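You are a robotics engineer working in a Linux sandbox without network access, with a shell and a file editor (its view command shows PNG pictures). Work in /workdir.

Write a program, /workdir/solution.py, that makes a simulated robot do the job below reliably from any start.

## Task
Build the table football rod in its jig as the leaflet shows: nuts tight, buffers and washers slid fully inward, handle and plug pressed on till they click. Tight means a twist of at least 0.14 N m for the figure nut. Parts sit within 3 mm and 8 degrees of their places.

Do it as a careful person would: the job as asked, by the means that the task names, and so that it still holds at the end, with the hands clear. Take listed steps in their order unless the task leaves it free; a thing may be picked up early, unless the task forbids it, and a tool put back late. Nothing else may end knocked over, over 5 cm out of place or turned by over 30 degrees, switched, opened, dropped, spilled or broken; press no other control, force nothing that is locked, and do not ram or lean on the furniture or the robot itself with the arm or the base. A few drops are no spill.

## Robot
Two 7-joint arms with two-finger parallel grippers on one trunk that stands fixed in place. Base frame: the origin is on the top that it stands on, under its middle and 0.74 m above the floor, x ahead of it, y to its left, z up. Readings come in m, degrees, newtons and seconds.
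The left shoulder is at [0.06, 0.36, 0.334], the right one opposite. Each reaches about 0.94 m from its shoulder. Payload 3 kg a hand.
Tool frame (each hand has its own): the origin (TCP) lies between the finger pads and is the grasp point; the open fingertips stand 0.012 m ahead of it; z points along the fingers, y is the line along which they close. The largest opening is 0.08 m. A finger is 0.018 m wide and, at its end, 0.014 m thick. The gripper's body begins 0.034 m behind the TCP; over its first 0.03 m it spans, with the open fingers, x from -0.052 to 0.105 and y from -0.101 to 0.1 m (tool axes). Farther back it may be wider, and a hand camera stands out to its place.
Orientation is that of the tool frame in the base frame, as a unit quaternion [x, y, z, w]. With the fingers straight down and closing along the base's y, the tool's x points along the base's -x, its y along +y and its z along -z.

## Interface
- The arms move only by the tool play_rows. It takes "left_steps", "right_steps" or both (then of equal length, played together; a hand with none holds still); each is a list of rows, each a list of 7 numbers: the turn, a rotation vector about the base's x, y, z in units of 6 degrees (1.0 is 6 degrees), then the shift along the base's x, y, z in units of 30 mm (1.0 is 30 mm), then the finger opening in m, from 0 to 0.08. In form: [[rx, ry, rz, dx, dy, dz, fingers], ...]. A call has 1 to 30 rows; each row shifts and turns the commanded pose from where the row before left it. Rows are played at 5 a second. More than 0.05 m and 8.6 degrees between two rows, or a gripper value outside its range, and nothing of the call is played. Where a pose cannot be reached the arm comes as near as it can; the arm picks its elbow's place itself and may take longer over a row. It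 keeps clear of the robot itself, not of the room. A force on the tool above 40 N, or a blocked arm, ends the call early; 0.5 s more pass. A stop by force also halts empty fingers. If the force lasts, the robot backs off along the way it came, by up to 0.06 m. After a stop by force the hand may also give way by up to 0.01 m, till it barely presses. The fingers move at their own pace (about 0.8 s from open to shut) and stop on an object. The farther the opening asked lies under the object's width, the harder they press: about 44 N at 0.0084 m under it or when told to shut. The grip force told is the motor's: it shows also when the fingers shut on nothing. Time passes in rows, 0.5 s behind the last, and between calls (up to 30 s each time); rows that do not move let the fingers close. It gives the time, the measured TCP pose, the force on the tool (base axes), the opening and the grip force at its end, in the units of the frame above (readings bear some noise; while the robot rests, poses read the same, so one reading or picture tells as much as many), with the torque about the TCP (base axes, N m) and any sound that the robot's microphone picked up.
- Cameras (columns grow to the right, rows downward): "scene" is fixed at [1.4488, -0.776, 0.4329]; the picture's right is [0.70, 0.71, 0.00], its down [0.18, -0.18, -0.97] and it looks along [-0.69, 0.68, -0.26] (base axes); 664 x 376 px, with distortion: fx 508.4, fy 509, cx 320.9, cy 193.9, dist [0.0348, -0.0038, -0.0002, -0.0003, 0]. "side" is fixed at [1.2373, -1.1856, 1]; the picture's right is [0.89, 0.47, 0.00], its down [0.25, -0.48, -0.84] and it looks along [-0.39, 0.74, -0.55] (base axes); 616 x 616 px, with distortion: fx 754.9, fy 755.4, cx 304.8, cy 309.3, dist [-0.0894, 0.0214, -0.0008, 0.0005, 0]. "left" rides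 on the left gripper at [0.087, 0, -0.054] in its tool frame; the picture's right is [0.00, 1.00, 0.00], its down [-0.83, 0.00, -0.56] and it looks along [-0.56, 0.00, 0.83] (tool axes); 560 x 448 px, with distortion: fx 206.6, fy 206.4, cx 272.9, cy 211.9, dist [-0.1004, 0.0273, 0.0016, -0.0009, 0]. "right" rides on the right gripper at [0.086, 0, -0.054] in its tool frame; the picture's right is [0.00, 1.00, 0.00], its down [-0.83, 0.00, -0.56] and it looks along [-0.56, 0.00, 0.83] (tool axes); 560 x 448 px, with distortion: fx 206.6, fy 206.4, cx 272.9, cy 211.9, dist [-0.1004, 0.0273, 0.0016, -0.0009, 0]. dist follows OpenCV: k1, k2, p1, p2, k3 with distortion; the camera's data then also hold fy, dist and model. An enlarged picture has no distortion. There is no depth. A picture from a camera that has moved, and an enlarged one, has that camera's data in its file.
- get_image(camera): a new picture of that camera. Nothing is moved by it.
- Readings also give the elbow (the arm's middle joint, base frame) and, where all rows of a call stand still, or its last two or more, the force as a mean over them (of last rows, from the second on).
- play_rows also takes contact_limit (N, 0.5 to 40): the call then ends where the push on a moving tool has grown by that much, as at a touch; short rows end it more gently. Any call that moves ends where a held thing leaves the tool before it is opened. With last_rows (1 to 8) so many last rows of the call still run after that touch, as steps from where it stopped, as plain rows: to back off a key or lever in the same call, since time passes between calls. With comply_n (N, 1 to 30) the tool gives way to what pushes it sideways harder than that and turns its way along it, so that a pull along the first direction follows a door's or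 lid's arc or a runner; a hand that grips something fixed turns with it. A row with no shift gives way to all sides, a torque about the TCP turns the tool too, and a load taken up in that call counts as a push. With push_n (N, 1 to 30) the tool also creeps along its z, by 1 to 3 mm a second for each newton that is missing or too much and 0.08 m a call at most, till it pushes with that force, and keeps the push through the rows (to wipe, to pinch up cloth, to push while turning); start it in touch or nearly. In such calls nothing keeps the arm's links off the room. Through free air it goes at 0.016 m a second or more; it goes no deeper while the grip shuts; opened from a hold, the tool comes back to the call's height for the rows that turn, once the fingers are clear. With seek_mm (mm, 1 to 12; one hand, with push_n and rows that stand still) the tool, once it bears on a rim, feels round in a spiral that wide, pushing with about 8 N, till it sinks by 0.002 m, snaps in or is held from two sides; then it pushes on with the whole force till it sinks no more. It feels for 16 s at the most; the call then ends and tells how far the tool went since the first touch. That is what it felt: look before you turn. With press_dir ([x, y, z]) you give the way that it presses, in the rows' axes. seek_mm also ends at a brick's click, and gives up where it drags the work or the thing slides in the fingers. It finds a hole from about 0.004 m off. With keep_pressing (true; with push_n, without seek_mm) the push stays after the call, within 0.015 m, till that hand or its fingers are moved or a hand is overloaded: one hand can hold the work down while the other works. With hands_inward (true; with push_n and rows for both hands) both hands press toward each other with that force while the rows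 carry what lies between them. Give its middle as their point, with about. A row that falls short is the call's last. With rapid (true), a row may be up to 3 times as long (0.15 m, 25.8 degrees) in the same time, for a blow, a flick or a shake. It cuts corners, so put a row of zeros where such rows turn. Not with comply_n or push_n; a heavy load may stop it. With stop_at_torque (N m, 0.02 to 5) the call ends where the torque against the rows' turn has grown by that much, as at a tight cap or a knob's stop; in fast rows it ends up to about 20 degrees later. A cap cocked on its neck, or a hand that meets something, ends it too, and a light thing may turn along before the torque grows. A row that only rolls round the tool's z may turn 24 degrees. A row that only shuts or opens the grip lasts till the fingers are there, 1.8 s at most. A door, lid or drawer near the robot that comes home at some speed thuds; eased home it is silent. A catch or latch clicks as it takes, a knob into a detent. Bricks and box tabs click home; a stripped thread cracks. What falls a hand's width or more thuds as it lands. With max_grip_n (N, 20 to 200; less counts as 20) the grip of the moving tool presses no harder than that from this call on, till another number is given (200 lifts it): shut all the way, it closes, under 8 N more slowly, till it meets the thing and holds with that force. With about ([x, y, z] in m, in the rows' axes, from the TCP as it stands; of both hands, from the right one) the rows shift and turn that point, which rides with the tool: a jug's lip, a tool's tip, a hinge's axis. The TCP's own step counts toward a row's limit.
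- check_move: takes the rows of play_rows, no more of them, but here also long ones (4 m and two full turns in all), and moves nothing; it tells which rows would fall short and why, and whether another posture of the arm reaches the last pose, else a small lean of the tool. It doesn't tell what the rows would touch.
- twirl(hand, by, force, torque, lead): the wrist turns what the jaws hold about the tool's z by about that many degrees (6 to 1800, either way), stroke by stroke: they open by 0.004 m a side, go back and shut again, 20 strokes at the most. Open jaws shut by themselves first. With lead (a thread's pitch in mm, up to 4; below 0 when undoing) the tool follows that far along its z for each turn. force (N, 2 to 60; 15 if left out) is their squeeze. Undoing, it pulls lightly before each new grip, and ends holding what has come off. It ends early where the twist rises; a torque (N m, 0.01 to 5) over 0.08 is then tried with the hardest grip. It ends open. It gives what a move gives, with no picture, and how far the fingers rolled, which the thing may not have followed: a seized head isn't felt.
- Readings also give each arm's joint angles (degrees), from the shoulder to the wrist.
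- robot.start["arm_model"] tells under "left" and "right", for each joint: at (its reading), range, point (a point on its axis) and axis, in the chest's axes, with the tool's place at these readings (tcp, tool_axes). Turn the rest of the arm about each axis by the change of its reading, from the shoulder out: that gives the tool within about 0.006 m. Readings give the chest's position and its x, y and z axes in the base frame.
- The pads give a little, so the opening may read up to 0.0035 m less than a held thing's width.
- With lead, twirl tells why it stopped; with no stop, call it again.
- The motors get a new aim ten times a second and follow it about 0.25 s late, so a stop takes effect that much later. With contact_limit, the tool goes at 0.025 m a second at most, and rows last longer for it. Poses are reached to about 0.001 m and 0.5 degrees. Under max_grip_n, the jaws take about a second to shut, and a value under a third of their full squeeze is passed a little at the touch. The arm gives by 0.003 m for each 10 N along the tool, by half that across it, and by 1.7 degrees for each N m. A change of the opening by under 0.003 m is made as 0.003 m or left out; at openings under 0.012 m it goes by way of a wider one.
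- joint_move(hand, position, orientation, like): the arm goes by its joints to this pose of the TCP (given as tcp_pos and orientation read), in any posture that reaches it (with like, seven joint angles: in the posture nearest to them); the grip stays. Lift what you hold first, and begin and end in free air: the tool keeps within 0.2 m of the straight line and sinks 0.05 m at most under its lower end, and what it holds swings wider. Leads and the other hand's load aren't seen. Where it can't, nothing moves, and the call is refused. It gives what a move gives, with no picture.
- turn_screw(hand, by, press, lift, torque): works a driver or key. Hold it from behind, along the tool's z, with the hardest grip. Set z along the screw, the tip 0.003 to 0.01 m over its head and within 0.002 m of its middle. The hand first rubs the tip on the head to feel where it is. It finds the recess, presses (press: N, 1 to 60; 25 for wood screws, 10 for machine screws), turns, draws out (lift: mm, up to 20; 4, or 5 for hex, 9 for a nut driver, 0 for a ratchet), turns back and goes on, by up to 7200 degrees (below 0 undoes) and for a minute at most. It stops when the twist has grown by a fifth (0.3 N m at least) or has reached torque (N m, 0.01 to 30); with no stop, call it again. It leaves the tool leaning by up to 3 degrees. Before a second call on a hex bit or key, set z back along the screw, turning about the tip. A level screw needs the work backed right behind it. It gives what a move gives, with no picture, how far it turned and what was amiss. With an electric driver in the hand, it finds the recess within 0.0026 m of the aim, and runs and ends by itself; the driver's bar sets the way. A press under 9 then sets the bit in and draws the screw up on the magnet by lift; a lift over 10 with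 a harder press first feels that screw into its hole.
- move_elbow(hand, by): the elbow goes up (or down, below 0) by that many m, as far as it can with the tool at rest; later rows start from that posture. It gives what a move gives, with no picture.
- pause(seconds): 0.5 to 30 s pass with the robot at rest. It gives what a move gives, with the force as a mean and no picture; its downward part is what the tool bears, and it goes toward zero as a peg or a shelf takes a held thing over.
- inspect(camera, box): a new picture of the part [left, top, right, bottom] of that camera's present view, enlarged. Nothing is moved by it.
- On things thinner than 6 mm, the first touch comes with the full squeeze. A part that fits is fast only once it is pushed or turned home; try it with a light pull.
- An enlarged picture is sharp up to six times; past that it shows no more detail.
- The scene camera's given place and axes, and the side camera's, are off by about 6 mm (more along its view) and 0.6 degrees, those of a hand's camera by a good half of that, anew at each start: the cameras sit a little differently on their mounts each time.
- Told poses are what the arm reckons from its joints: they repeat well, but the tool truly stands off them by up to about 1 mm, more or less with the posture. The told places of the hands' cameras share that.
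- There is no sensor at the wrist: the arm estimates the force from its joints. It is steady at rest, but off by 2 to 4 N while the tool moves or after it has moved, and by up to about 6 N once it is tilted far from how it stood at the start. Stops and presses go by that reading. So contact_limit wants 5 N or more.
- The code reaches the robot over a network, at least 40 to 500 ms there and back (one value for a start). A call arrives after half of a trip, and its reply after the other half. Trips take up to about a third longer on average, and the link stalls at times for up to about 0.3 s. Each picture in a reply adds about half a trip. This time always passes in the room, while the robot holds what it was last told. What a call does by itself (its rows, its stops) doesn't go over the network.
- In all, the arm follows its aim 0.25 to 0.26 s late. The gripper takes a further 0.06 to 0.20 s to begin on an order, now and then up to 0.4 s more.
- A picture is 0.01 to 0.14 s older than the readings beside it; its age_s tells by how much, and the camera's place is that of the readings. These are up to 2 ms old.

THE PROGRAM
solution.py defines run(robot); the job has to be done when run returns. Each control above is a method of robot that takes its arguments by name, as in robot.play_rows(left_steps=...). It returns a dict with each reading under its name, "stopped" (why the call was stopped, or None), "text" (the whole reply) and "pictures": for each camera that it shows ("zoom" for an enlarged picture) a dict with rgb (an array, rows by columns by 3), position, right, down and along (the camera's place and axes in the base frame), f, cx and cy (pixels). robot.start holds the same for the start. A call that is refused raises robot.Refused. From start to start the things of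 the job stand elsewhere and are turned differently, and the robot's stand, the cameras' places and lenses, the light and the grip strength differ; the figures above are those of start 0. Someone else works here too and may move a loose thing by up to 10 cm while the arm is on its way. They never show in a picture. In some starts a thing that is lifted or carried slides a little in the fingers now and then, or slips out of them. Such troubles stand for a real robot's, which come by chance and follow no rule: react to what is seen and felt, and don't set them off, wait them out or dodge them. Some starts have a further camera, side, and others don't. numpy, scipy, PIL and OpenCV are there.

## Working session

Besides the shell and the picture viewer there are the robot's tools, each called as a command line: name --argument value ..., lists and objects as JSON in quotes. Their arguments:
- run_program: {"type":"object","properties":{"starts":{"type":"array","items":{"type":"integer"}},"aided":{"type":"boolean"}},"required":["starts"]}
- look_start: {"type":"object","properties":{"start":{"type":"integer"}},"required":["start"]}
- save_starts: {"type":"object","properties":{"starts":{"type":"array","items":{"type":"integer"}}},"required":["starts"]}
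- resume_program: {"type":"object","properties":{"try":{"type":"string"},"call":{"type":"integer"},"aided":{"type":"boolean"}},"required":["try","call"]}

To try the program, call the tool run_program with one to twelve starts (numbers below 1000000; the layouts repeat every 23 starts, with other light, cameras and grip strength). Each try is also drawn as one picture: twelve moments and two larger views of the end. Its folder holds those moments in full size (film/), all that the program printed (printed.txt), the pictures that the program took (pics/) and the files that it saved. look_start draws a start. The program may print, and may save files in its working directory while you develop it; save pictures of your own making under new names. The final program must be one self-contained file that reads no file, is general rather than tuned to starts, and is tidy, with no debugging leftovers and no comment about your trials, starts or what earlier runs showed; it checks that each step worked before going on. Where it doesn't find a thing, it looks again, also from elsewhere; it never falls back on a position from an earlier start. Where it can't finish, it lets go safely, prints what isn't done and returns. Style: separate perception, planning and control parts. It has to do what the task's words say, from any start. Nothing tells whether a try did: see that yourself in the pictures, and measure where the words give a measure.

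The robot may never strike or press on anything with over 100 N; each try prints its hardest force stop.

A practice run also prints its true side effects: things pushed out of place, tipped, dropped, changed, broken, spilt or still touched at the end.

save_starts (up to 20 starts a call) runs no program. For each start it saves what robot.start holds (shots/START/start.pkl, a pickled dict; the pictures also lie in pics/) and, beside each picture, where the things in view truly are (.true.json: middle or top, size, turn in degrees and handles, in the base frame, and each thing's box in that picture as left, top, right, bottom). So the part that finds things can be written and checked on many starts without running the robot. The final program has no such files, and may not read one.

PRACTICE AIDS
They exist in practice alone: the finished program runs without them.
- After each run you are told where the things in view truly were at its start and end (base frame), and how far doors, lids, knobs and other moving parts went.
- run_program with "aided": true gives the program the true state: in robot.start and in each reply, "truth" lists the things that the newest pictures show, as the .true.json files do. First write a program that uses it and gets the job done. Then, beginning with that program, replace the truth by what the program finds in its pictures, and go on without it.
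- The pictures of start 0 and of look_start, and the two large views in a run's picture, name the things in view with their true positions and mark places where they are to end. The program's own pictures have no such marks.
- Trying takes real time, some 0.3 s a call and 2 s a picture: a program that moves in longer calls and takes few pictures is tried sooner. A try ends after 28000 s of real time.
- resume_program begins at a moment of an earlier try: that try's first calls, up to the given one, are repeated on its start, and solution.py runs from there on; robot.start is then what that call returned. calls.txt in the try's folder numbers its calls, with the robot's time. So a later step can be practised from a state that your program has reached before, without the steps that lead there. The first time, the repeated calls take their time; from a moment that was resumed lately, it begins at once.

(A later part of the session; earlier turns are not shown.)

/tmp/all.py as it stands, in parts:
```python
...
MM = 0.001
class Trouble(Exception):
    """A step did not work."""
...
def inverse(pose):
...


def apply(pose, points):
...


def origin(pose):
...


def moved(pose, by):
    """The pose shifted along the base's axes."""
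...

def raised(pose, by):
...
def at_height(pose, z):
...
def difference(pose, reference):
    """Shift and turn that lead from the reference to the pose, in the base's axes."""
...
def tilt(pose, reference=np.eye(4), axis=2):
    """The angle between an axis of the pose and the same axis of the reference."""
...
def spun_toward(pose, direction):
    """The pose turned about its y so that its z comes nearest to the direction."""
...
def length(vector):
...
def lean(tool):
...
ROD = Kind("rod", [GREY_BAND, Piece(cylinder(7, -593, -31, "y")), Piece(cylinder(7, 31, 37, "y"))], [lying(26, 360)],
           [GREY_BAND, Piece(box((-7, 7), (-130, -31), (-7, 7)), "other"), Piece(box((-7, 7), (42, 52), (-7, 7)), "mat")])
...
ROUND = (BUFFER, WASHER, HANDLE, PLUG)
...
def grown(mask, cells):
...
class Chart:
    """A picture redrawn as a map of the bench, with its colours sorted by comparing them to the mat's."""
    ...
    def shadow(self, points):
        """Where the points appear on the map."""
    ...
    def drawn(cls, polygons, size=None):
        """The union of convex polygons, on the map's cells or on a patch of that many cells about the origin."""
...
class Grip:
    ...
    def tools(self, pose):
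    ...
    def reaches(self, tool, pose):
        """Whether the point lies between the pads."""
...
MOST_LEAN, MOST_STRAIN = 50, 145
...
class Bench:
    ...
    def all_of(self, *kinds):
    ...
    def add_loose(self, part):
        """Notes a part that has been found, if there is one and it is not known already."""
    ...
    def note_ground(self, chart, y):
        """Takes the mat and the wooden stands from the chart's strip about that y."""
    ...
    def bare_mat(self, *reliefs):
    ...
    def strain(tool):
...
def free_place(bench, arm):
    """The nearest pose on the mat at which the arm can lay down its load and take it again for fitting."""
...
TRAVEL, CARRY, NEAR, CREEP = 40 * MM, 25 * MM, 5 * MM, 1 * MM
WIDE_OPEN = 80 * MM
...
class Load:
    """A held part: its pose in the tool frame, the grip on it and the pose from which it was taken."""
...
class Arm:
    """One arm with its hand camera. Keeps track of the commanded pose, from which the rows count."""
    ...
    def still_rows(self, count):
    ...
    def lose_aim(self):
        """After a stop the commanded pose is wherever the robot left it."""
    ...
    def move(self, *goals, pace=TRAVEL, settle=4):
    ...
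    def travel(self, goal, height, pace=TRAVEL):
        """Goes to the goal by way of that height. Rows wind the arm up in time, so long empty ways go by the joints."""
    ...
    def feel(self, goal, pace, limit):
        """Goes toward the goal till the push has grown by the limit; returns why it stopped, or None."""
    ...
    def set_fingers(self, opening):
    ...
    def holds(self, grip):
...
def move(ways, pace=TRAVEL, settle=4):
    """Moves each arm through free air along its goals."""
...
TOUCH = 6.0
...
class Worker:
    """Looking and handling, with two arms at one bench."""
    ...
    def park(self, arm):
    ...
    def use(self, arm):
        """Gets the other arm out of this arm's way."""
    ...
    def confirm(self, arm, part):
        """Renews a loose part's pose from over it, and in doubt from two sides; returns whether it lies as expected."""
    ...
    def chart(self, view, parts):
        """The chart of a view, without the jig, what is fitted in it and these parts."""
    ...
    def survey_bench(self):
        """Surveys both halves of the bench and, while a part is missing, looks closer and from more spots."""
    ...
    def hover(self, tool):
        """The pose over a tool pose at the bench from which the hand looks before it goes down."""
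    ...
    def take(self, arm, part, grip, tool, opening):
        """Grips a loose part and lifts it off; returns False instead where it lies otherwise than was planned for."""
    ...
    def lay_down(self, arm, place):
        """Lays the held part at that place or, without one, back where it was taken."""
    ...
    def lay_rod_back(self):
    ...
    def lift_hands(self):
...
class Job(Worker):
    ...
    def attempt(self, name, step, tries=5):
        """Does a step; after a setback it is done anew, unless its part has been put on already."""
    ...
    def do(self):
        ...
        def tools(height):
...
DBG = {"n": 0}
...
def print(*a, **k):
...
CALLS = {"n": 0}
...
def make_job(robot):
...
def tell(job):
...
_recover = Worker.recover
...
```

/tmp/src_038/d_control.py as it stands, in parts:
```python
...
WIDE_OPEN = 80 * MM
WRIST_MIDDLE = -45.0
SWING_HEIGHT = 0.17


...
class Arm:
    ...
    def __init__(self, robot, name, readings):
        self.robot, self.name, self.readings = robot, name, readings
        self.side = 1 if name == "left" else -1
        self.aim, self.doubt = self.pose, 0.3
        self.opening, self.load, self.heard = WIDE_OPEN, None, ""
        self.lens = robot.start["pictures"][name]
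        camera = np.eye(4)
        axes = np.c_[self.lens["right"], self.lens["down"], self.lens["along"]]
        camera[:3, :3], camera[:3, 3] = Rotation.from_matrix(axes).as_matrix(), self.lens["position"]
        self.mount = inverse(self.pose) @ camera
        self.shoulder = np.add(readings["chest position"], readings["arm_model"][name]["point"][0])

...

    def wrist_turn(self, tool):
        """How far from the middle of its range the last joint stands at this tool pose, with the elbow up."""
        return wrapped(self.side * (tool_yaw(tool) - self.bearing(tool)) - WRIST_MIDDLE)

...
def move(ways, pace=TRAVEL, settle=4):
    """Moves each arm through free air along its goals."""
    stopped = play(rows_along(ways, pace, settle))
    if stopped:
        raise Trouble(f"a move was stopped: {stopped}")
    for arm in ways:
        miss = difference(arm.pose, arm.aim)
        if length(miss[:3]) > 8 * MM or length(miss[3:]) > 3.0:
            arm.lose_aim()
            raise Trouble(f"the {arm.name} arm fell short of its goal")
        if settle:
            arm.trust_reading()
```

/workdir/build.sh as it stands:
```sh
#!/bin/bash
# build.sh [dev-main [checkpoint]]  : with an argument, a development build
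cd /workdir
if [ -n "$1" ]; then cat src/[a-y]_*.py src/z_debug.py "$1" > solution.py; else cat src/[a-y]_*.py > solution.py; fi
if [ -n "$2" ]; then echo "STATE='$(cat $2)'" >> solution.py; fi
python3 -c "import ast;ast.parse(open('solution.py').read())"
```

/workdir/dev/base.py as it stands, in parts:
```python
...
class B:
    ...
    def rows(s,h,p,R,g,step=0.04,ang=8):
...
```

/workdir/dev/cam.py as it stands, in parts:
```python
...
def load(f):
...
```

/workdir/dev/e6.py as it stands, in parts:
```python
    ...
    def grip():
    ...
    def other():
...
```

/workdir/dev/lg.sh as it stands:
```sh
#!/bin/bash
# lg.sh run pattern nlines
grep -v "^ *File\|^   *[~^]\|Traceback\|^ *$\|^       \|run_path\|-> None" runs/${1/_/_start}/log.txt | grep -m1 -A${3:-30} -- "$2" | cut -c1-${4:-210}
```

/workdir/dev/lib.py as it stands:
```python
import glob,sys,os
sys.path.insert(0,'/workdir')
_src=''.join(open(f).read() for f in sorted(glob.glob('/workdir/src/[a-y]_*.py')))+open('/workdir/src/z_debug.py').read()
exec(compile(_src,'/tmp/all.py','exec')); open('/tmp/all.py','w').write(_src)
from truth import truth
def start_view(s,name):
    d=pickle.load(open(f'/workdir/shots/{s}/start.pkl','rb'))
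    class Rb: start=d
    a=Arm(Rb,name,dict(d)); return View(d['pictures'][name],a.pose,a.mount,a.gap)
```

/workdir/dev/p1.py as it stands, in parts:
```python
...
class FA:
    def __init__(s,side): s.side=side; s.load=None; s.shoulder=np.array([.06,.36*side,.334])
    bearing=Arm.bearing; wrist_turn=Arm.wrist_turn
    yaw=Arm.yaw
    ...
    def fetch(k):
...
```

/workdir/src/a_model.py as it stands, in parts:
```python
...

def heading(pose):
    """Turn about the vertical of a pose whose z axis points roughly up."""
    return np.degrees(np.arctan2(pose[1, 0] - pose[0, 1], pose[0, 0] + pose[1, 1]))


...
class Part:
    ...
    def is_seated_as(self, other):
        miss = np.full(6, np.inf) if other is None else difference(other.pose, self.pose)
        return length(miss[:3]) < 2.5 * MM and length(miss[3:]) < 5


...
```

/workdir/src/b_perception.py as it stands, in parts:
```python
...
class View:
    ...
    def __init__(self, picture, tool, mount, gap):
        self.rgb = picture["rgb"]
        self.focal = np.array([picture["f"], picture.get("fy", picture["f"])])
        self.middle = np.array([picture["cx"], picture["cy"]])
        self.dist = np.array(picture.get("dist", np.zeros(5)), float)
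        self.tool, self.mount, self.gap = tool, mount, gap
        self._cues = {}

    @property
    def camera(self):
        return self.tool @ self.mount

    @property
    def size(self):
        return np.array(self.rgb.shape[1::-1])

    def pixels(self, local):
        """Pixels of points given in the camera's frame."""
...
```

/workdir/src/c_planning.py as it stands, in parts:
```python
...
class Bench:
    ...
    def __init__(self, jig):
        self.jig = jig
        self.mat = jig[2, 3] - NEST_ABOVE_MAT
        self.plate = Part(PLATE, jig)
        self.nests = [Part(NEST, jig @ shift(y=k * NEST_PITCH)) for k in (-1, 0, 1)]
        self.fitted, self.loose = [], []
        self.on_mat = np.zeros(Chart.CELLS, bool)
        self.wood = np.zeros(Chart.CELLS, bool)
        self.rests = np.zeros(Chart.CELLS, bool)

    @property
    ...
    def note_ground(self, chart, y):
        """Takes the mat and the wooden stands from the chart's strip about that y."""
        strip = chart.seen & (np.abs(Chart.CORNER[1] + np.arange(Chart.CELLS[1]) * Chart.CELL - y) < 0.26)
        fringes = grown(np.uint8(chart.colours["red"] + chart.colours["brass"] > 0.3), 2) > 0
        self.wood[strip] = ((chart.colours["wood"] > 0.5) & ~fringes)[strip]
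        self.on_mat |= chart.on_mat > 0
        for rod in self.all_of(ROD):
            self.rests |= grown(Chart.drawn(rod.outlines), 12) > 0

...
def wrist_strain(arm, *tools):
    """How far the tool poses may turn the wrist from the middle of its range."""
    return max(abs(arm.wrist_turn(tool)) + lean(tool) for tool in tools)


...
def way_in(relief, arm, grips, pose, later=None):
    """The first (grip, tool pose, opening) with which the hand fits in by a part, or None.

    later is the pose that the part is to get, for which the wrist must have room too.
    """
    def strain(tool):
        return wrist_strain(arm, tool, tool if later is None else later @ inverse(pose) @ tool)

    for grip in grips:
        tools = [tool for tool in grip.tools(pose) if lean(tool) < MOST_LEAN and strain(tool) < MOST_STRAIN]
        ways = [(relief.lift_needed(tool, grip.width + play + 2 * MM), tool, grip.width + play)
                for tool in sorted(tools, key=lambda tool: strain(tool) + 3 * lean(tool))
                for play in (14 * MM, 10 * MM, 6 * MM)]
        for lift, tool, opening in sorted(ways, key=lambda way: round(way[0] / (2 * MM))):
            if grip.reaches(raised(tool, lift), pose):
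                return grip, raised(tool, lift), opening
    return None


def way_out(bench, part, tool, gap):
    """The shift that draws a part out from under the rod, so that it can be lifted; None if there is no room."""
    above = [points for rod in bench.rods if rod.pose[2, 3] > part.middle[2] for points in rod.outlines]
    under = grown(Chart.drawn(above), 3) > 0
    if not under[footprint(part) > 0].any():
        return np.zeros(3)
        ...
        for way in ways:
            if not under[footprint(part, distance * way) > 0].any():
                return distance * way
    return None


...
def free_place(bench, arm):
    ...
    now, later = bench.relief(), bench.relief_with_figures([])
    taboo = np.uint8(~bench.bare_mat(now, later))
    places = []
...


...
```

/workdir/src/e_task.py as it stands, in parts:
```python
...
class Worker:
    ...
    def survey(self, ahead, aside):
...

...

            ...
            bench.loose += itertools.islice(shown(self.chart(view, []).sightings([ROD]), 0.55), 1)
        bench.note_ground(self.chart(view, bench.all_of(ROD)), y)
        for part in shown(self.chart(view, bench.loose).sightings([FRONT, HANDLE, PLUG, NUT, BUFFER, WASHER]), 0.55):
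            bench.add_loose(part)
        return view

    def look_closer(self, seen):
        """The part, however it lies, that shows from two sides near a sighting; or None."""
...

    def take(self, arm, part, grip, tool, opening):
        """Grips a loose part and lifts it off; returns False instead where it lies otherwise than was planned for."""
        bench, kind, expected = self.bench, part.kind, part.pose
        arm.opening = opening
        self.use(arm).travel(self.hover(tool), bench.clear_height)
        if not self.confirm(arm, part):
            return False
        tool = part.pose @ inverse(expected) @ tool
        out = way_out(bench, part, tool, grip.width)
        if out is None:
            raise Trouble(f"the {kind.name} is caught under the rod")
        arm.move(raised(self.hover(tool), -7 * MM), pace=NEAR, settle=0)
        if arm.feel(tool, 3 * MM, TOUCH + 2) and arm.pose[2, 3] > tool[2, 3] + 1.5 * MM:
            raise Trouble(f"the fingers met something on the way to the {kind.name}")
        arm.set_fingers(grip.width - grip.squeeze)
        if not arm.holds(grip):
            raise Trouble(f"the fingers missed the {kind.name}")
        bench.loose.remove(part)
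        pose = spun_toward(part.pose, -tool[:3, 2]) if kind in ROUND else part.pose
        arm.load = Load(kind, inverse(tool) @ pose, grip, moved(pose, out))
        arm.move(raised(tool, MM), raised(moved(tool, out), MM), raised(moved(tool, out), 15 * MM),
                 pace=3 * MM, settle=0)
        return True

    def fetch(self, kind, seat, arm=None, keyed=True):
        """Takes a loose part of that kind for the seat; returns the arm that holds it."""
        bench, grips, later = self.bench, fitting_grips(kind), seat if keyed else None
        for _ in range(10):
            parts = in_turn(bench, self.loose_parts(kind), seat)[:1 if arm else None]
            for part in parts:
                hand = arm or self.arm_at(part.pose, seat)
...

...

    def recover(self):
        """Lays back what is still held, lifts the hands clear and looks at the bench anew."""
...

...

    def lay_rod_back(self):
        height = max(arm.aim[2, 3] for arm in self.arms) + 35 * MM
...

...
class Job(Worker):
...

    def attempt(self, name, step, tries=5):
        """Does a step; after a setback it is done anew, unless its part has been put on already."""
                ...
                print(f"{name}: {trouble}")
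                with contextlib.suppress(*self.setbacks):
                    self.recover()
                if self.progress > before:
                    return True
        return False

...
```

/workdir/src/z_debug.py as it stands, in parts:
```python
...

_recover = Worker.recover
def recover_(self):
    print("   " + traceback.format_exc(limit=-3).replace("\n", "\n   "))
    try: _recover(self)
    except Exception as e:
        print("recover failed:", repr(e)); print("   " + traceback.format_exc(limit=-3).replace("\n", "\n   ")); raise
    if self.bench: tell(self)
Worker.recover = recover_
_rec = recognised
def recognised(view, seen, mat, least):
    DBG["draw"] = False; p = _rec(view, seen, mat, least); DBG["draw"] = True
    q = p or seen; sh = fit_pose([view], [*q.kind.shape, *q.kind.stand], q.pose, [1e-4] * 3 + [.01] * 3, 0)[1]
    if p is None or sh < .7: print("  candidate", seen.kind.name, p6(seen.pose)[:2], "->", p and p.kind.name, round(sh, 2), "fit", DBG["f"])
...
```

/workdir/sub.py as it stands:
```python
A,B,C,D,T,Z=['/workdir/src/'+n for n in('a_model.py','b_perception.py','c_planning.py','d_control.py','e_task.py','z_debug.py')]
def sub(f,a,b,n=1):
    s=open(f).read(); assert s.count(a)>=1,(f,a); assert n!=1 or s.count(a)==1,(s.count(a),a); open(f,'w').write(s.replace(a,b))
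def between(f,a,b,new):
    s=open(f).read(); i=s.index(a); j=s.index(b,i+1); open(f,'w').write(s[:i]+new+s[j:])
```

View /workdir/m.png

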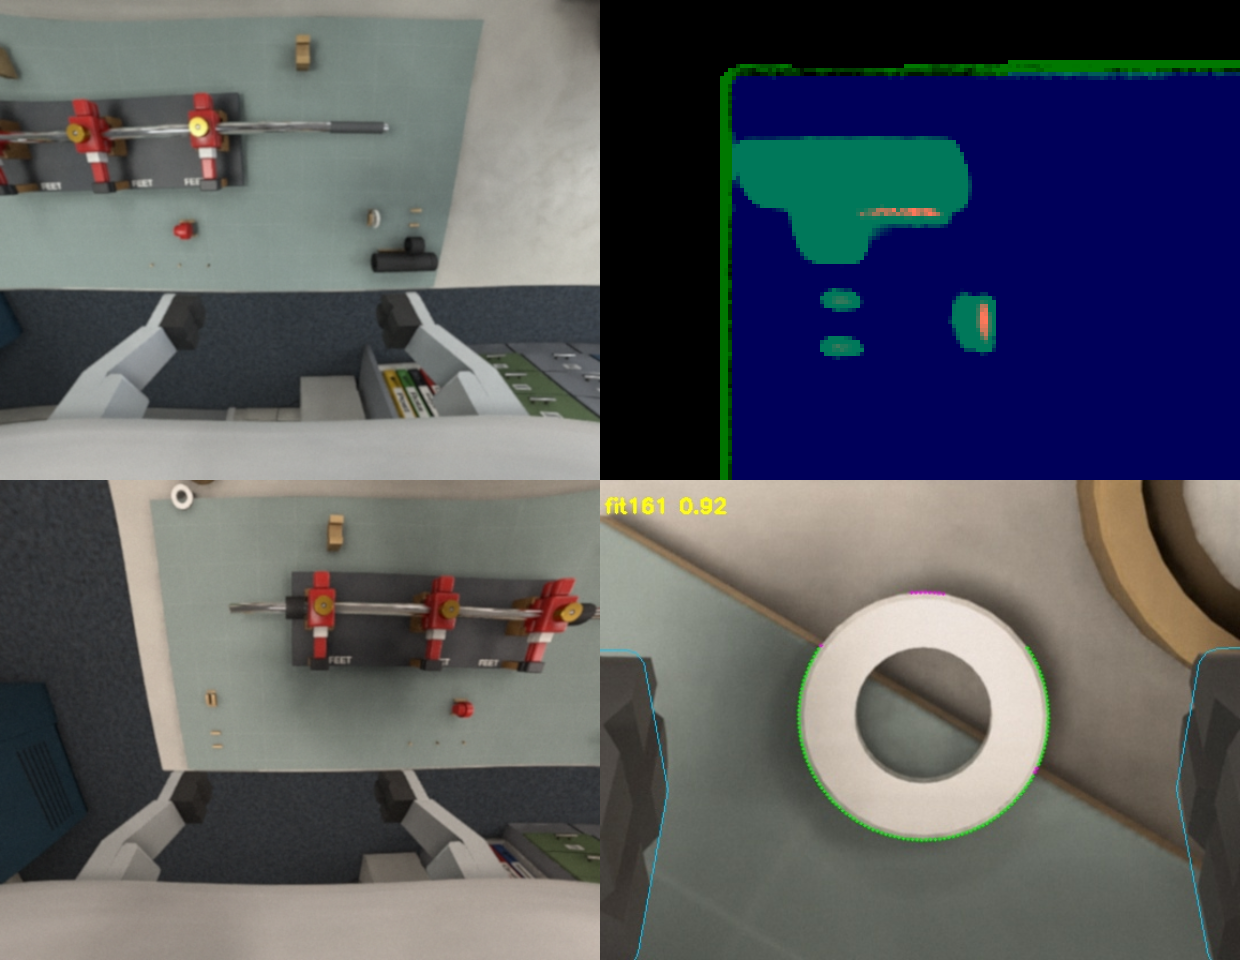

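```bash
cd /workdir && cat > /tmp/e4.py <<'EOF'
from sub import *
sub(C, '''        self.on_mat = np.zeros(Chart.CELLS, bool)
        self.wood = np.zeros(Chart.CELLS, bool)
        self.rests = np.zeros(Chart.CELLS, bool)
''', '''        self.on_mat, self.wood, self.rests, self.clutter = np.zeros((4, *Chart.CELLS), bool)
''')
sub(C, '''"""Takes the mat and the wooden stands from the chart's strip about that y."""''', '''"""Takes the mat, the wooden stands and whatever else is no part from the chart's strip about that y."""''')
sub(C, '''        self.on_mat |= chart.on_mat > 0
''', '''        parts = grown(Chart.drawn([chart.shadow(points) for part in self.loose for points in part.outlines]), 4) > 0
        self.clutter[strip] = ((chart.colours["other"] > 0.5) & ~parts)[strip]
        self.on_mat |= chart.on_mat > 0
''')
sub(C, "taboo = np.uint8(~bench.bare_mat(now, later))", "taboo = np.uint8(~bench.bare_mat(now, later) | bench.clutter)")
sub(T, '''        bench.note_ground(self.chart(view, bench.all_of(ROD)), y)
''', '')
sub(T, '''            bench.add_loose(part)
        return view
''', '''            bench.add_loose(part)
        bench.note_ground(self.chart(view, bench.all_of(ROD)), y)
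        return view
''')
sub(C, '''    """How far the tool poses may turn the wrist from the middle of its range."""
    return max(abs(arm.wrist_turn(tool)) + lean(tool) for tool in tools)
''', '''    """How far the tool poses may turn the wrist from the middle of its range; endless where they are out of reach."""
    return max(abs(arm.wrist_turn(tool)) + lean(tool) if arm.reaches(tool) else np.inf for tool in tools)
''')
sub(C, '''        tools = [tool for tool in grip.tools(pose) if lean(tool) < MOST_LEAN and strain(tool) < MOST_STRAIN]
''', '''        tools = [tool for tool in grip.tools(pose)
                 if lean(tool) < MOST_LEAN and strain(tool) < MOST_STRAIN and not arm.has_failed_at(tool)]
''')
sub(D, "WRIST_MIDDLE = -45.0\n", "WRIST_MIDDLE = -45.0\nWRIST_BEHIND, WRIST_ASIDE, WRIST_REACH = 207 * MM, 88 * MM, 700 * MM\n")
sub(D, '''        self.opening, self.load, self.heard = WIDE_OPEN, None, ""
''', '''        self.opening, self.load, self.heard, self.failures = WIDE_OPEN, None, "", []
''')
sub(D, '''    def wrist_turn(self''', '''    def reaches(self, tool):
        x, y, z = apply(inverse(tool), self.shoulder)
        return np.hypot(np.hypot(x, y) - WRIST_ASIDE, z + WRIST_BEHIND) < WRIST_REACH

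    def has_failed_at(self, tool):
        """Whether an earlier grip from about this tool pose came to nothing."""
        return any(is_near(tool, failure, 5 * MM, 10) for failure in self.failures)

    def wrist_turn(self''')
sub(A, '''def heading(pose):''', '''def is_near(pose, reference, distance, angle):
    miss = difference(pose, reference)
    return length(miss[:3]) < distance and length(miss[3:]) < angle


def heading(pose):''')
sub(A, '''        miss = np.full(6, np.inf) if other is None else difference(other.pose, self.pose)
        return length(miss[:3]) < 2.5 * MM and length(miss[3:]) < 5
''', '''        return other is not None and is_near(other.pose, self.pose, 2.5 * MM, 5)
''')
sub(D, '''        miss = difference(arm.pose, arm.aim)
        if length(miss[:3]) > 8 * MM or length(miss[3:]) > 3.0:
''', '''        if not is_near(arm.pose, arm.aim, 8 * MM, 3):
''')
between(T, "    def take(self", "    def fetch(self", '''    def take(self, arm, part, grip, tool, opening):
        """Grips a loose part and lifts it off; returns False instead where it lies otherwise than was planned for."""
        bench, kind, expected = self.bench, part.kind, part.pose
        arm.opening = opening
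        try:
            self.use(arm).travel(self.hover(tool), bench.clear_height)
            if not self.confirm(arm, part):
                return False
            tool = part.pose @ inverse(expected) @ tool
            out = way_out(bench, part, tool, grip.width)
            self.grasp(arm, kind, grip, tool)
        except Trouble:
            arm.failures.append(tool)
            raise
        bench.loose.remove(part)
        pose = spun_toward(part.pose, -tool[:3, 2]) if kind in ROUND else part.pose
        arm.load = Load(kind, inverse(tool) @ pose, grip, moved(pose, out))
        free = moved(tool, out)
        arm.move(raised(tool, MM), raised(free, MM), raised(free, 15 * MM), pace=3 * MM, settle=0)
        return True

    def grasp(self, arm, kind, grip, tool):
        arm.move(raised(self.hover(tool), -7 * MM), pace=NEAR, settle=0)
        if arm.feel(tool, 3 * MM, TOUCH + 2) and arm.pose[2, 3] > tool[2, 3] + 1.5 * MM:
            raise Trouble(f"the fingers met something on the way to the {kind.name}")
        arm.set_fingers(grip.width - grip.squeeze)
        if not arm.holds(grip):
            raise Trouble(f"the fingers missed the {kind.name}")

''')
sub(C, '''so that it can be lifted; None if there is no room."""''', '''so that it can be lifted."""''')
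sub(C, '''                return distance * way
    return None
''', '''                return distance * way
    raise Trouble(f"the {part.kind.name} is caught under the rod")
''')
sub('dev/p1.py', "bearing=Arm.bearing;", "failures=[]; has_failed_at=Arm.has_failed_at; reaches=Arm.reaches; bearing=Arm.bearing;")
sub('dev/p1.py', "ims=[]\n", """ims=[]
_wo=way_out
def way_out(*a):
    try: return _wo(*a)
    except Trouble: return None
""")
EOF
python3 /tmp/e4.py && python3 dev/p1.py 60 | grep -c "NOFIT\|CAUGHT"; cat > dev/rodslip.py <<'EOF'
def run(robot):
    job = make_job(robot); DBG["to"] = "figure front 1"
    rng = np.random.default_rng(int(abs(origin(job.left.mount)[0]) * 1e7) + CALLS["n"])
    st = dict(n=int(rng.integers(2, 34)), arm=job.arms[rng.integers(2)], done=False)
    global play
    _play = play
    def play_(rows, **limits):
        if len(rows) == 2 and all(a.load for a in rows) and not st["done"]:
            n = len(rows[job.left])
            if st["n"] < n:
                st["done"] = True; k = st["n"]; arm = st["arm"]
                head = {a: [list(r) for r in rows[a][:k]] + a.still_rows(0) + [[0.] * 6 + [a.opening] for _ in range(8)] for a in rows}
                for r in head[arm][k:k + 4]: r[6] = .022
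                _play(head)
                for a in rows: a.lose_aim()
                print(f"SLIP {arm.name} at {origin(arm.pose)*1e3} gaps {[a.gap for a in job.arms]}")
                raise Trouble("DROP")
            st["n"] -= n
        return _play(rows, **limits)
    play = play_
    job.do()
EOF
./build.sh dev/rodslip.py
```

```text
0
```

run_program --starts '[131,132,133,134,135,136]' --aided true

```text
start 131: the program ran to its end; ended at 657 s after 406 calls; force stops 0; side effects: none; picture: runs/045_start131/film.png
truly, at the start (base frame, m): figure back middle [0.62, -0.225, 0.028], turned 90.0 degrees; figure front middle [0.62, 0.165, 0.016], turned 90.0 degrees; figure back middle [0.62, -0.155, 0.028], turned 90.0 degrees; figure front middle [0.585, 0.26, 0.016], turned 63.0 degrees; figure back middle [0.62, -0.085, 0.028], turned 90.0 degrees; figure front middle [0.465, 0.273, 0.016], turned -33.0 degrees; football rod middle [0.361, 0.065, 0.035], turned 180.0 degrees; rod buffer middle [0.651, -0.315, 0.022], turned 180.0 degrees; rod washer middle [0.578, -0.315, 0.022], turned 0.0 degrees; rod buffer middle [0.581, 0.445, 0.022], turned 180.0 degrees; rod washer middle [0.578, 0.375, 0.022], turned 0.0 degrees; figure nut middle [0.66, 0.01, 0.014], turned 90.0 degrees; figure nut middle [0.66, 0.06, 0.014], turned 90.0 degrees; figure nut middle [0.66, 0.11, 0.014], turned 90.0 degrees; rod handle middle [0.651, 0.43, 0.025], turned 180.0 degrees; handle plug middle [0.596, 0.081, 0.022], turned -124.0 degrees
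truly, at the end (base frame, m): figure back middle [0.472, 0.145, 0.06], turned 90.0 degrees; figure front middle [0.62, 0.165, 0.016], turned 90.0 degrees; figure back middle [0.473, -0.154, 0.06], turned 90.0 degrees; figure front middle [0.585, 0.26, 0.016], turned 63.0 degrees; figure back middle [0.473, -0.005, 0.06], turned 90.0 degrees; figure front middle [0.524, 0.372, 0.016], turned 135.0 degrees; football rod middle [0.372, 0.066, 0.028], turned 172.0 degrees; rod buffer middle [0.651, -0.315, 0.022], turned 180.0 degrees; rod washer middle [0.578, -0.315, 0.022], turned 0.0 degrees; rod buffer middle [0.581, 0.445, 0.022], turned 180.0 degrees; rod washer middle [0.579, 0.375, 0.022], turned 0.0 degrees; figure nut middle [0.66, 0.01, 0.014], turned 90.0 degrees; figure nut middle [0.66, 0.06, 0.014], turned 90.0 degrees; figure nut middle [0.66, 0.11, 0.014], turned 90.0 degrees; rod handle middle [0.651, 0.43, 0.025], turned 180.0 degrees; handle plug middle [0.596, 0.081, 0.022], turned -131.0 degrees
== finding the jig (call 0 t 0.0 v0 fit0)
figure back 3: the figure front is not where it was expected
SLIP right at [ 452.8 -231.3   92.7] gaps [0.0046, 0.0135]
rod: DROP
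recover failed: Trouble('a move was stopped: stopped in row 19 (right hand): the held thing left the tool; the commanded pose is n
rod: no rod was found
rod: the fingers missed the rod
rod: the fingers missed the rod
rod: the fingers missed the rod
Not done: rod, figure front 1

start 132: the program ran to its end; ended at 448 s after 256 calls; force stops 0; side effects: none; picture: runs/045_start132/film.png
truly, at the start (base frame, m): figure back middle [0.62, -0.225, 0.028], turned 90.0 degrees; figure front middle [0.524, 0.368, 0.016], turned -1.0 degrees; figure back middle [0.62, -0.155, 0.028], turned 90.0 degrees; figure front middle [0.642, 0.202, 0.016], turned 120.0 degrees; figure back middle [0.62, -0.085, 0.028], turned 90.0 degrees; figure front middle [0.641, 0.302, 0.016], turned -74.0 degrees; football rod middle [0.361, 0.065, 0.035], turned 180.0 degrees; rod buffer middle [0.651, -0.315, 0.022], turned 180.0 degrees; rod washer middle [0.578, -0.315, 0.022], turned 0.0 degrees; rod buffer middle [0.581, 0.445, 0.022], turned 180.0 degrees; rod washer middle [0.578, 0.375, 0.022], turned 0.0 degrees; figure nut middle [0.66, 0.01, 0.014], turned 90.0 degrees; figure nut middle [0.66, 0.06, 0.014], turned 90.0 degrees; figure nut middle [0.66, 0.11, 0.014], turned 90.0 degrees; rod handle middle [0.651, 0.43, 0.025], turned 180.0 degrees; handle plug middle [0.596, 0.081, 0.022], turned -124.0 degrees
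truly, at the end (base frame, m): figure back middle [0.473, 0.145, 0.06], turned 90.0 degrees; figure front middle [0.538, 0.408, 0.016], turned 90.0 degrees; figure back middle [0.473, -0.155, 0.06], turned 90.0 degrees; figure front middle [0.472, -0.154, 0.062], turned 91.0 degrees; figure back middle [0.473, -0.005, 0.06], turned 90.0 degrees; figure front middle [0.641, 0.302, 0.016], turned -74.0 degrees; football rod middle [0.455, 0.05, 0.055], turned 0.0 degrees; rod buffer middle [0.651, -0.315, 0.022], turned 180.0 degrees; rod washer middle [0.578, -0.315, 0.022], turned 0.0 degrees; rod buffer middle [0.581, 0.445, 0.022], turned 180.0 degrees; rod washer middle [0.578, 0.375, 0.022], turned 0.0 degrees; figure nut middle [0.66, 0.01, 0.014], turned 90.0 degrees; figure nut middle [0.66, 0.06, 0.014], turned 90.0 degrees; figure nut middle [0.66, 0.11, 0.014], turned 90.0 degrees; rod handle middle [0.651, 0.43, 0.025], turned 180.0 degrees; handle plug middle [0.596, 0.081, 0.022], turned -130.0 degrees
== finding the jig (call 0 t 0.0 v0 fit0)
SLIP left at [389.1 232.1  99.2] gaps [0.0137, 0.0047]
rod: DROP
The rod is built.

start 133: the program ran to its end; ended at 449 s after 276 calls; force stops 0; side effects: none; picture: runs/045_start133/film.png
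truly, at the start (base frame, m): figure back middle [0.62, -0.225, 0.028], turned 90.0 degrees; figure front middle [0.444, 0.279, 0.016], turned -112.0 degrees; figure back middle [0.62, -0.155, 0.028], turned 90.0 degrees; figure front middle [0.469, 0.387, 0.016], turned 103.0 degrees; figure back middle [0.62, -0.085, 0.028], turned 90.0 degrees; figure front middle [0.612, 0.223, 0.016], turned 175.0 degrees; football rod middle [0.361, 0.065, 0.035], turned 180.0 degrees; rod buffer middle [0.651, -0.315, 0.022], turned 180.0 degrees; rod washer middle [0.578, -0.315, 0.022], turned 0.0 degrees; rod buffer middle [0.581, 0.445, 0.022], turned 180.0 degrees; rod washer middle [0.578, 0.375, 0.022], turned 0.0 degrees; figure nut middle [0.66, 0.01, 0.014], turned 90.0 degrees; figure nut middle [0.66, 0.06, 0.014], turned 90.0 degrees; figure nut middle [0.66, 0.11, 0.014], turned 90.0 degrees; rod handle middle [0.651, 0.43, 0.025], turned 180.0 degrees; handle plug middle [0.596, 0.081, 0.022], turned -124.0 degrees
truly, at the end (base frame, m): figure back middle [0.472, 0.145, 0.06], turned 90.0 degrees; figure front middle [0.538, 0.296, 0.016], turned 90.0 degrees; figure back middle [0.473, -0.155, 0.06], turned 90.0 degrees; figure front middle [0.453, 0.413, 0.016], turned 135.0 degrees; figure back middle [0.473, -0.005, 0.06], turned 89.0 degrees; figure front middle [0.474, -0.154, 0.062], turned 90.0 degrees; football rod middle [0.455, 0.051, 0.055], turned 0.0 degrees; rod buffer middle [0.651, -0.315, 0.022], turned -180.0 degrees; rod washer middle [0.578, -0.315, 0.022], turned 0.0 degrees; rod buffer middle [0.581, 0.445, 0.022], turned -180.0 degrees; rod washer middle [0.578, 0.375, 0.022], turned 0.0 degrees; figure nut middle [0.66, 0.01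, 0.014], turned 90.0 degrees; figure nut middle [0.66, 0.06, 0.014], turned 90.0 degrees; figure nut middle [0.66, 0.11, 0.014], turned 90.0 degrees; rod handle middle [0.651, 0.43, 0.025], turned 180.0 degrees; handle plug middle [0.596, 0.081, 0.022], turned -128.0 degrees
== finding the jig (call 0 t 0.0 v0 fit0)
SLIP right at [ 361.6 -216.8   82.2] gaps [0.0046, 0.0133]
rod: DROP
The rod is built.

start 134: the program ran to its end; ended at 420 s after 269 calls; force stops 0; side effects: none; picture: runs/045_start134/film.png
truly, at the start (base frame, m): figure back middle [0.62, -0.225, 0.028], turned 90.0 degrees; figure front middle [0.507, 0.297, 0.016], turned 63.0 degrees; figure back middle [0.62, -0.155, 0.028], turned 90.0 degrees; figure front middle [0.641, 0.281, 0.016], turned 60.0 degrees; figure back middle [0.62, -0.085, 0.028], turned 90.0 degrees; figure front middle [0.404, 0.268, 0.016], turned -170.0 degrees; football rod middle [0.361, 0.065, 0.035], turned 180.0 degrees; rod buffer middle [0.651, -0.315, 0.022], turned 180.0 degrees; rod washer middle [0.578, -0.315, 0.022], turned 0.0 degrees; rod buffer middle [0.581, 0.445, 0.022], turned 180.0 degrees; rod washer middle [0.578, 0.375, 0.022], turned 0.0 degrees; figure nut middle [0.66, 0.01, 0.014], turned 90.0 degrees; figure nut middle [0.66, 0.06, 0.014], turned 90.0 degrees; figure nut middle [0.66, 0.11, 0.014], turned 90.0 degrees; rod handle middle [0.651, 0.43, 0.025], turned 180.0 degrees; handle plug middle [0.596, 0.081, 0.022], turned -124.0 degrees
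truly, at the end (base frame, m): figure back middle [0.473, 0.145, 0.06], turned 90.0 degrees; figure front middle [0.473, -0.155, 0.062], turned 90.0 degrees; figure back middle [0.473, -0.155, 0.06], turned 90.0 degrees; figure front middle [0.641, 0.281, 0.016], turned 60.0 degrees; figure back middle [0.472, -0.006, 0.06], turned 90.0 degrees; figure front middle [0.415, 0.386, 0.016], turned -180.0 degrees; football rod middle [0.455, 0.05, 0.055], turned -180.0 degrees; rod buffer middle [0.651, -0.315, 0.022], turned -180.0 degrees; rod washer middle [0.578, -0.315, 0.022], turned 0.0 degrees; rod buffer middle [0.581, 0.445, 0.022], turned -180.0 degrees; rod washer middle [0.578, 0.375, 0.022], turned 0.0 degrees; figure nut middle [0.66, 0.01, 0.014], turned 90.0 degrees; figure nut middle [0.66, 0.06, 0.014], turned 90.0 degrees; figure nut middle [0.66, 0.11, 0.014], turned 90.0 degrees; rod handle middle [0.651, 0.43, 0.025], turned 180.0 degrees; handle plug middle [0.596, 0.081, 0.022], turned -127.0 degrees
== finding the jig (call 0 t 0.0 v0 fit0)
SLIP left at [454.6 220.7  99.5] gaps [0.0133, 0.0046]
rod: DROP
The rod is built.

start 135: the program ran to its end; ended at 548 s after 332 calls; force stops 0; side effects: none; picture: runs/045_start135/film.png
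truly, at the start (base frame, m): figure back middle [0.62, -0.225, 0.028], turned 90.0 degrees; figure front middle [0.62, 0.165, 0.016], turned 90.0 degrees; figure back middle [0.62, -0.155, 0.028], turned 90.0 degrees; figure front middle [0.625, 0.287, 0.016], turned 42.0 degrees; figure back middle [0.62, -0.085, 0.028], turned 90.0 degrees; figure front middle [0.418, 0.316, 0.016], turned -114.0 degrees; football rod middle [0.361, 0.065, 0.035], turned 180.0 degrees; rod buffer middle [0.651, -0.315, 0.022], turned 180.0 degrees; rod washer middle [0.578, -0.315, 0.022], turned 0.0 degrees; rod buffer middle [0.581, 0.445, 0.022], turned 180.0 degrees; rod washer middle [0.578, 0.375, 0.022], turned 0.0 degrees; figure nut middle [0.66, 0.01, 0.014], turned 90.0 degrees; figure nut middle [0.66, 0.06, 0.014], turned 90.0 degrees; figure nut middle [0.66, 0.11, 0.014], turned 90.0 degrees; rod handle middle [0.651, 0.43, 0.025], turned 180.0 degrees; handle plug middle [0.596, 0.081, 0.022], turned -124.0 degrees
truly, at the end (base frame, m): figure back middle [0.473, 0.145, 0.06], turned 89.0 degrees; figure front middle [0.472, -0.155, 0.062], turned 90.0 degrees; figure back middle [0.473, -0.155, 0.06], turned 90.0 degrees; figure front middle [0.625, 0.287, 0.016], turned 42.0 degrees; figure back middle [0.472, -0.006, 0.06], turned 90.0 degrees; figure front middle [0.525, 0.372, 0.016], turned 135.0 degrees; football rod middle [0.455, 0.05, 0.055], turned 0.0 degrees; rod buffer middle [0.651, -0.315, 0.022], turned -180.0 degrees; rod washer middle [0.578, -0.315, 0.022], turned 0.0 degrees; rod buffer middle [0.581, 0.445, 0.022], turned -180.0 degrees; rod washer middle [0.578, 0.375, 0.022], turned 0.0 degrees; figure nut middle [0.66, 0.01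, 0.014], turned 90.0 degrees; figure nut middle [0.66, 0.06, 0.014], turned 90.0 degrees; figure nut middle [0.66, 0.11, 0.014], turned 90.0 degrees; rod handle middle [0.651, 0.43, 0.025], turned 180.0 degrees; handle plug middle [0.596, 0.081, 0.022], turned -128.0 degrees
== finding the jig (call 0 t 0.0 v0 fit0)
figure back 3: a move was stopped: stopped in row 17 (left hand): the held thing left the tool; the commanded pose is now the meas
SLIP left at [453.5 220.4  99.3] gaps [0.0134, 0.0048]
rod: DROP
figure front 1: a move was stopped: stopped in row 15 (left hand): the held thing left the tool; the commanded pose is now the mea
The rod is built.

start 136: the program ran to its end; ended at 627 s after 327 calls; force stops 0; side effects: none; picture: runs/045_start136/film.png
truly, at the start (base frame, m): figure back middle [0.62, -0.225, 0.028], turned 90.0 degrees; figure front middle [0.615, 0.34, 0.016], turned -86.0 degrees; figure back middle [0.62, -0.155, 0.028], turned 90.0 degrees; figure front middle [0.62, 0.23, 0.016], turned 90.0 degrees; figure back middle [0.62, -0.085, 0.028], turned 90.0 degrees; figure front middle [0.479, 0.27, 0.016], turned 144.0 degrees; football rod middle [0.361, 0.065, 0.035], turned 180.0 degrees; rod buffer middle [0.651, -0.315, 0.022], turned 180.0 degrees; rod washer middle [0.578, -0.315, 0.022], turned 0.0 degrees; rod buffer middle [0.581, 0.445, 0.022], turned 180.0 degrees; rod washer middle [0.578, 0.375, 0.022], turned 0.0 degrees; figure nut middle [0.66, 0.01, 0.014], turned 90.0 degrees; figure nut middle [0.66, 0.06, 0.014], turned 90.0 degrees; figure nut middle [0.66, 0.11, 0.014], turned 90.0 degrees; rod handle middle [0.651, 0.43, 0.025], turned 180.0 degrees; handle plug middle [0.596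, 0.081, 0.022], turned -124.0 degrees
truly, at the end (base frame, m): figure back middle [0.472, 0.145, 0.06], turned 90.0 degrees; figure front middle [0.615, 0.34, 0.016], turned -86.0 degrees; figure back middle [0.473, -0.155, 0.06], turned 90.0 degrees; figure front middle [0.473, -0.155, 0.062], turned 90.0 degrees; figure back middle [0.473, -0.005, 0.06], turned 90.0 degrees; figure front middle [0.537, 0.272, 0.016], turned 90.0 degrees; football rod middle [0.455, 0.05, 0.055], turned -180.0 degrees; rod buffer middle [0.651, -0.315, 0.022], turned -180.0 degrees; rod washer middle [0.578, -0.315, 0.022], turned 0.0 degrees; rod buffer middle [0.581, 0.445, 0.022], turned -180.0 degrees; rod washer middle [0.578, 0.375, 0.022], turned 0.0 degrees; figure nut middle [0.66, 0.01, 0.014], turned 90.0 degrees; figure nut middle [0.66, 0.06, 0.014], turned 90.0 degrees; figure nut middle [0.66, 0.11, 0.014], turned 90.0 degrees; rod handle middle [0.651, 0.43, 0.025], turned 180.0 degrees; handle plug middle [0.596, 0.081, 0.022], turned -129.0 degrees
== finding the jig (call 0 t 0.0 v0 fit0)
figure back 3: the figure front is not where it was expected
figure back 3: a move was stopped: stopped in row 10 (right hand): the held thing left the tool; the commanded pose is now the mea
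SLIP left at [398.1 230.4  99.5] gaps [0.0133, 0.0046]
rod: DROP
The rod is built.
```

```bash
cd /workdir && dev/lg.sh 045_131 "SLIP" 24; echo; dev/lg.sh 045_136 "== figure back 3" 22;  echo; dev/lg.sh 045_134 "SLIP" 22
```

```text
SLIP right at [ 452.8 -231.3   92.7] gaps [0.0046, 0.0135]
rod: DROP
   feel right at [ 453.2 -230.7   82.9] short [-0.4 -0.6 -0.2] F [-1.7 -1.3  2. ] 
   feel right at [ 453.6 -231.2   72.5] short [-0.8 -0.1  0.2] F [-1.9 -1.2  1.6] 
   feel right at [ 453.4 -230.9   63.1] short [-0.6 -0.4 -0.4] F [-1.  -1.1  1. ] 
   [220 play_rows t=361.1] stopped in row 19 (right hand): the held thing left the tool; the commanded pose is now the measured one
recover failed: Trouble('a move was stopped: stopped in row 19 (right hand): the held thing left the tool; the commanded pose is now the measured one')
   During handling of the above exception, another exception occurred:
rod: no rod was found
   feel right at [ 360.6 -216.1  104.5] short [-0.3 -0.2 -0.9] F [-0.8 -1.7  0.8] 
   feel right at [ 360.8 -216.6   93.9] short [-0.5  0.3 -0.3] F [-1.  -1.6  1.2] 
   feel right at [ 360.7 -216.6   83.7] short [-0.4  0.3 -0.1] F [ 0.  -0.4  1.7] 
   feel right at [ 360.7 -216.5   74. ] short [-0.4  0.2 -0.4] F [-1.5  0.4  0.8] 
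   feel right at [ 360.1 -216.3   63.4] short [0.2 0.  0.2] F [-0.6 -2.3  0.2] 
   feel right at [ 360.5 -216.7   53.7] short [-0.2  0.4 -0.1] F [-0.6 -1.7  1.9] 
   feel right at [ 360.6 -216.7   44. ] short [-0.3  0.4 -0.4] F [-0.8 -1.   0.3] 
   [243 play_rows t=401.8] stopped in row 5 (right hand): touch; 
   feel right at [ 361.1 -216.4   37. ] short [-0.8  0.1 -3.4] F [-1.2 -1.   1. ] STOP
   [246 play_rows t=413.1] stopped in row 13 (left hand): touch; 
jig [455.71  -4.97  41.5    0.     0.    -0.18]
   front 569.0,267.9,-27;  front 602.3,164.6,0; handle 650.5,430.3,0; plug 596.1,79.4,0; nut 660.4,109.7,-1; buffer 580.7,445.3,0; washer 578.3,375.2,-0;  front 511.3,359.6,45; rod 353.3,349.0,4; buffer 650.2,-
rod: the fingers missed the rod
jig [455.71  -4.97  41.5    0.     0.    -0.18]
   front 569.1,267.3,-27;  front 602.3,163.9,-0; handle 650.6,429.2,0; plug 596.1,78.7,0; nut 660.5,108.9,-0; buffer 580.9,444.3,-0; washer 578.4,374.5,-0;  front 511.4,358.9,45; rod 353.6,349.0,4; buffer 650.2
rod: the fingers missed the rod

== figure back 3 (call 102 t 185.8 v49 fit31)
figure back 3: the figure front is not where it was expected
jig [456.05  -4.98  41.04   0.     0.    -0.02]
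  rod 361.3,343.8,-0;  front 602.6,229.3,-0;  front 632.5,340.5,-176; handle 651.3,429.4,-0; plug 596.1,79.0,1; nut 660.6,109.1,-1; buffer 581.6,444.5,-0; washer 579.0,374.6,-1;  front 417.5,245.5,60; e back 60
   confirm figure front [417.28 245.64   9.02   0.    -0.    60.23] True share 0.98 fit50
   feel left at [418.3 246.3  24.2] short [-0.53  0.21 -0.18] F [ 0.8 -0.9  1. ] 
   took figure front (1, 0, 10.5) slant (0, 0) tool [ 417.74  246.5    39.05 -180.      0.     60.23] lean 0 held [ -1.   0.  15. 180.   0.  -0.] gap 29.7
   load [520.42 272.04  49.77  -0.04  -0.1    0.55] held [ -0.75  -0.05  14.73 179.96   0.21  -0.09] gap 29.7 F [-0.5 -1.7 -1.7] share 0.99 fit51
   [148 play_rows t=273.9] stopped in row 13 (left hand): touch; 
   feel left at [520.7 272.   23.8] short [ 0.11 -0.06 -0.04] F [-0.5 -0.5  1.5] STOP
   confirm figure front [519.7  271.9    9.02   0.    -0.01  -0.08] True share 1.00 fit52
   laid down at [520.   272.     9.04   0.     0.     0.  ]
   confirm figure back [ 602.37 -224.85   23.01   -0.      0.06   -0.09] True share 1.00 fit53
   feel right at [ 603.5 -225.    23.6] short [-0.13  0.15 -0.09] F [ 0.2 -0.1  2.3] 
   took figure back (1, 0, -7) slant (0, 0) tool [ 603.32 -224.8    38.5  -180.     -0.06  179.91] lean 0 held [  1.    0.    0.5 180.    0.  180. ] gap 29.4
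   [162 play_rows t=306.0] heard: thud | stopped in row 10 (right hand): the held thing left the tool; the commanded pose is now the measured one
   keys {'heard': 'thud'}
figure back 3: a move was stopped: stopped in row 10 (right hand): the held thing left the tool; the commanded pose is now the measured one
jig [456.05  -4.98  41.04   0.     0.    -0.02]
  rod 360.7,343.6,-0;  front 602.1,229.4,-0;  front 631.8,340.6,-176; handle 650.7,429.5,-0; plug 595.8,79.2,1; nut 660.2,109.3,-1; buffer 581.1,444.6,-0; washer 578.4,374.7,-1;  front 519.5,271.5,-0; buffer 65
   confirm figure back [ 580.08 -112.69   23.01    0.      0.05    0.05] True share 0.99 fit71
   feel left at [ 581.3 -112.6   23.1] short [-0.22 -0.09  0.41] F [-0.4 -1.   1. ] 
   took figure back (1, 0, -7) slant (0, 0) tool [ 581.11 -112.66   38.55 -180.     -0.05 -179.95] lean 0 held [  1.   -0.    0.5 180.    0.  180. ] gap 29.4

SLIP left at [454.6 220.7  99.5] gaps [0.0133, 0.0046]
rod: DROP
   feel left at [454.8 220.5  89.8] short [-0.2  0.2 -0.3] F [-1.5 -0.2  1.4] 
   feel left at [454.8 220.3  80.2] short [-0.2  0.4 -0.7] F [-0.2  1.4  1.5] 
   feel left at [454.9 220.9  70.1] short [-0.3 -0.2 -0.6] F [-0.9  0.8  0.8] 
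   feel left at [455.1 220.8  60. ] short [-0.5 -0.1 -0.5] F [-0.2  2.   1.8] 
   [179 play_rows t=288.3] stopped in row 7 (left hand): touch; 
jig [455.9   -5.12  41.01   0.     0.    -0.14]
   front 627.5,289.6,-30; plug 597.0,79.2,0; nut 661.5,109.2,-0; buffer 582.4,445.0,-0; washer 579.8,374.9,-1;  front 416.4,368.1,90;  front 520.5,264.2,0; rod 361.9,346.0,-0; handle 652.3,430.0,-0; buffer 651.
   rod [453.35  -5.18  96.25  -0.01   8.78  -0.26] v83
   measure figure back [ 455.02 -154.68   54.88   -0.      0.01    0.11] d [ 0.5   0.43 -0.13 -0.    0.01  0.26] share 1.00 fit58
   measure figure back [455.76 144.76  54.89   0.     0.02   0.01] d [ 0.47 -0.13 -0.13  0.    0.02  0.15] share 1.00 fit59
   rod [455.7   -4.67  90.58  -0.06   0.18  -0.06] v87
   measure figure back [ 455.22 -154.65   54.93   -0.      0.01    0.15] d [ 0.69  0.46 -0.08 -0.    0.01  0.29] share 1.00 fit60
   measure figure back [455.52 144.56  54.94   0.     0.02  -0.01] d [ 0.23 -0.33 -0.07  0.    0.02  0.14] share 1.00 fit61
   rod [455.3   -5.07  90.68   0.01   0.6    0.01] v91
   measure figure back [ 455.23 -154.66   54.94   -0.      0.01    0.12] d [ 0.7   0.45 -0.07 -0.    0.01  0.27] share 1.00 fit62
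   measure figure back [455.52 144.61  55.02   0.     0.01  -0.04] d [ 0.23 -0.27  0.01  0.    0.01  0.11] share 1.00 fit63
== figure front 1 (call 244 t 371.5 v93 fit63)
   confirm figure front [519.96 263.9    9.05  -0.    -0.05   0.09] True share 0.98 fit64
   feel left at [537.4 264.   23.5] short [ 0.05 -0.07 -0.64] F [-0.9  2.7  2.6] 
   took figure front (17.5, 0, 6) slant (0, 0) tool [ 537.41  263.96   37.85 -180.      0.05 -179.92] lean 0 held [ 17.5  -0.   13.8 180.    0.  180. ] gap 29.3
   measure figure back [ 455.53 -155.69   55.01   -0.      0.     -0.1 ] d [ 1.   -0.58 -0.   -0.    0.    0.05] share 1.00 fit65
```

```bash
cd /workdir && cat > /tmp/e5.py <<'EOF'
from sub import *
between(T, "    def recover(self):", "    def lay_rod_back(", '''    def put_down(self):
        """Lays back what is still held and lifts the hands clear."""
        if all(arm.load for arm in self.arms):
            for arm in self.arms:
                self.catch_rod(arm)
            self.lay_rod_back()
        for arm in self.arms:
            with contextlib.suppress(Trouble):
                if arm.load and arm.holds(arm.load.grip):
                    self.lay_down(arm, None if tilt(arm.load.taken) < 5 else free_place(self.bench, arm))
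        self.lift_hands()

    def recover(self):
        self.put_down()
        if self.bench:
            self.survey_bench()

    def catch_rod(self, arm):
        """If the rod has dropped out of this hand, gropes for it downward till it lies well between the pads."""
        grip, lowest = arm.load.grip, self.bench.mat + 14 * MM
        catches, touched = 2 if arm.holds(grip) else 0, False
        while catches < 2 and not touched and arm.aim[2, 3] > lowest + MM:
            arm.set_fingers(44 * MM)
            touched = arm.feel(at_height(arm.aim, max(arm.aim[2, 3] - 7 * MM, lowest)), 3 * MM, TOUCH + 2)
            arm.set_fingers(grip.width - grip.squeeze)
            catches += arm.holds(grip)

''')
between(T, "    def attempt(self", "    @property\n    def progress", '''    def attempt(self, name, step, tries=6):
        """Does a step; after a setback it is done anew, unless its part has been put on already."""
        before = self.progress
        for setbacks in range(tries):
            try:
                if setbacks:
                    self.recover()
                if self.progress == before:
                    step()
                return True
            except self.setbacks as trouble:
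                print(f"{name}: {trouble}")
        return False

''')
sub(T, '''        with contextlib.suppress(*self.setbacks):
            self.lift_hands()
            for arm in self.arms:
                self.park(arm)
''', '''        for leave_off in (self.put_down, self.lift_hands, *(partial(self.park, arm) for arm in self.arms)):
            with contextlib.suppress(*self.setbacks):
                leave_off()
''')
between(Z, "_recover = Worker.recover", "_rec = recognised", '''_recover = Worker.recover
def recover_(self):
    _recover(self)
    if self.bench: tell(self)
Worker.recover = recover_
_print = print
def print(*a, **k):
    _print(*a, **k)
    if __import__("sys").exc_info()[0] and not str(a[0]).startswith(" "): _print("   " + traceback.format_exc(limit=-3).replace("\\n", "\\n   "))
''')
EOF
python3 /tmp/e5.py; sed -e 's/P = {.*/P = {BACK: .6, FRONT: .7, NUT: 1}; DBG["to"] = "nut 1"/' -e 's/k = max(0, min.*/k = int(rng.integers(2, len(rows)))/' dev/inject.py > dev/inject2.py; ./build.sh dev/inject2.py
```

```text
(no output)
```

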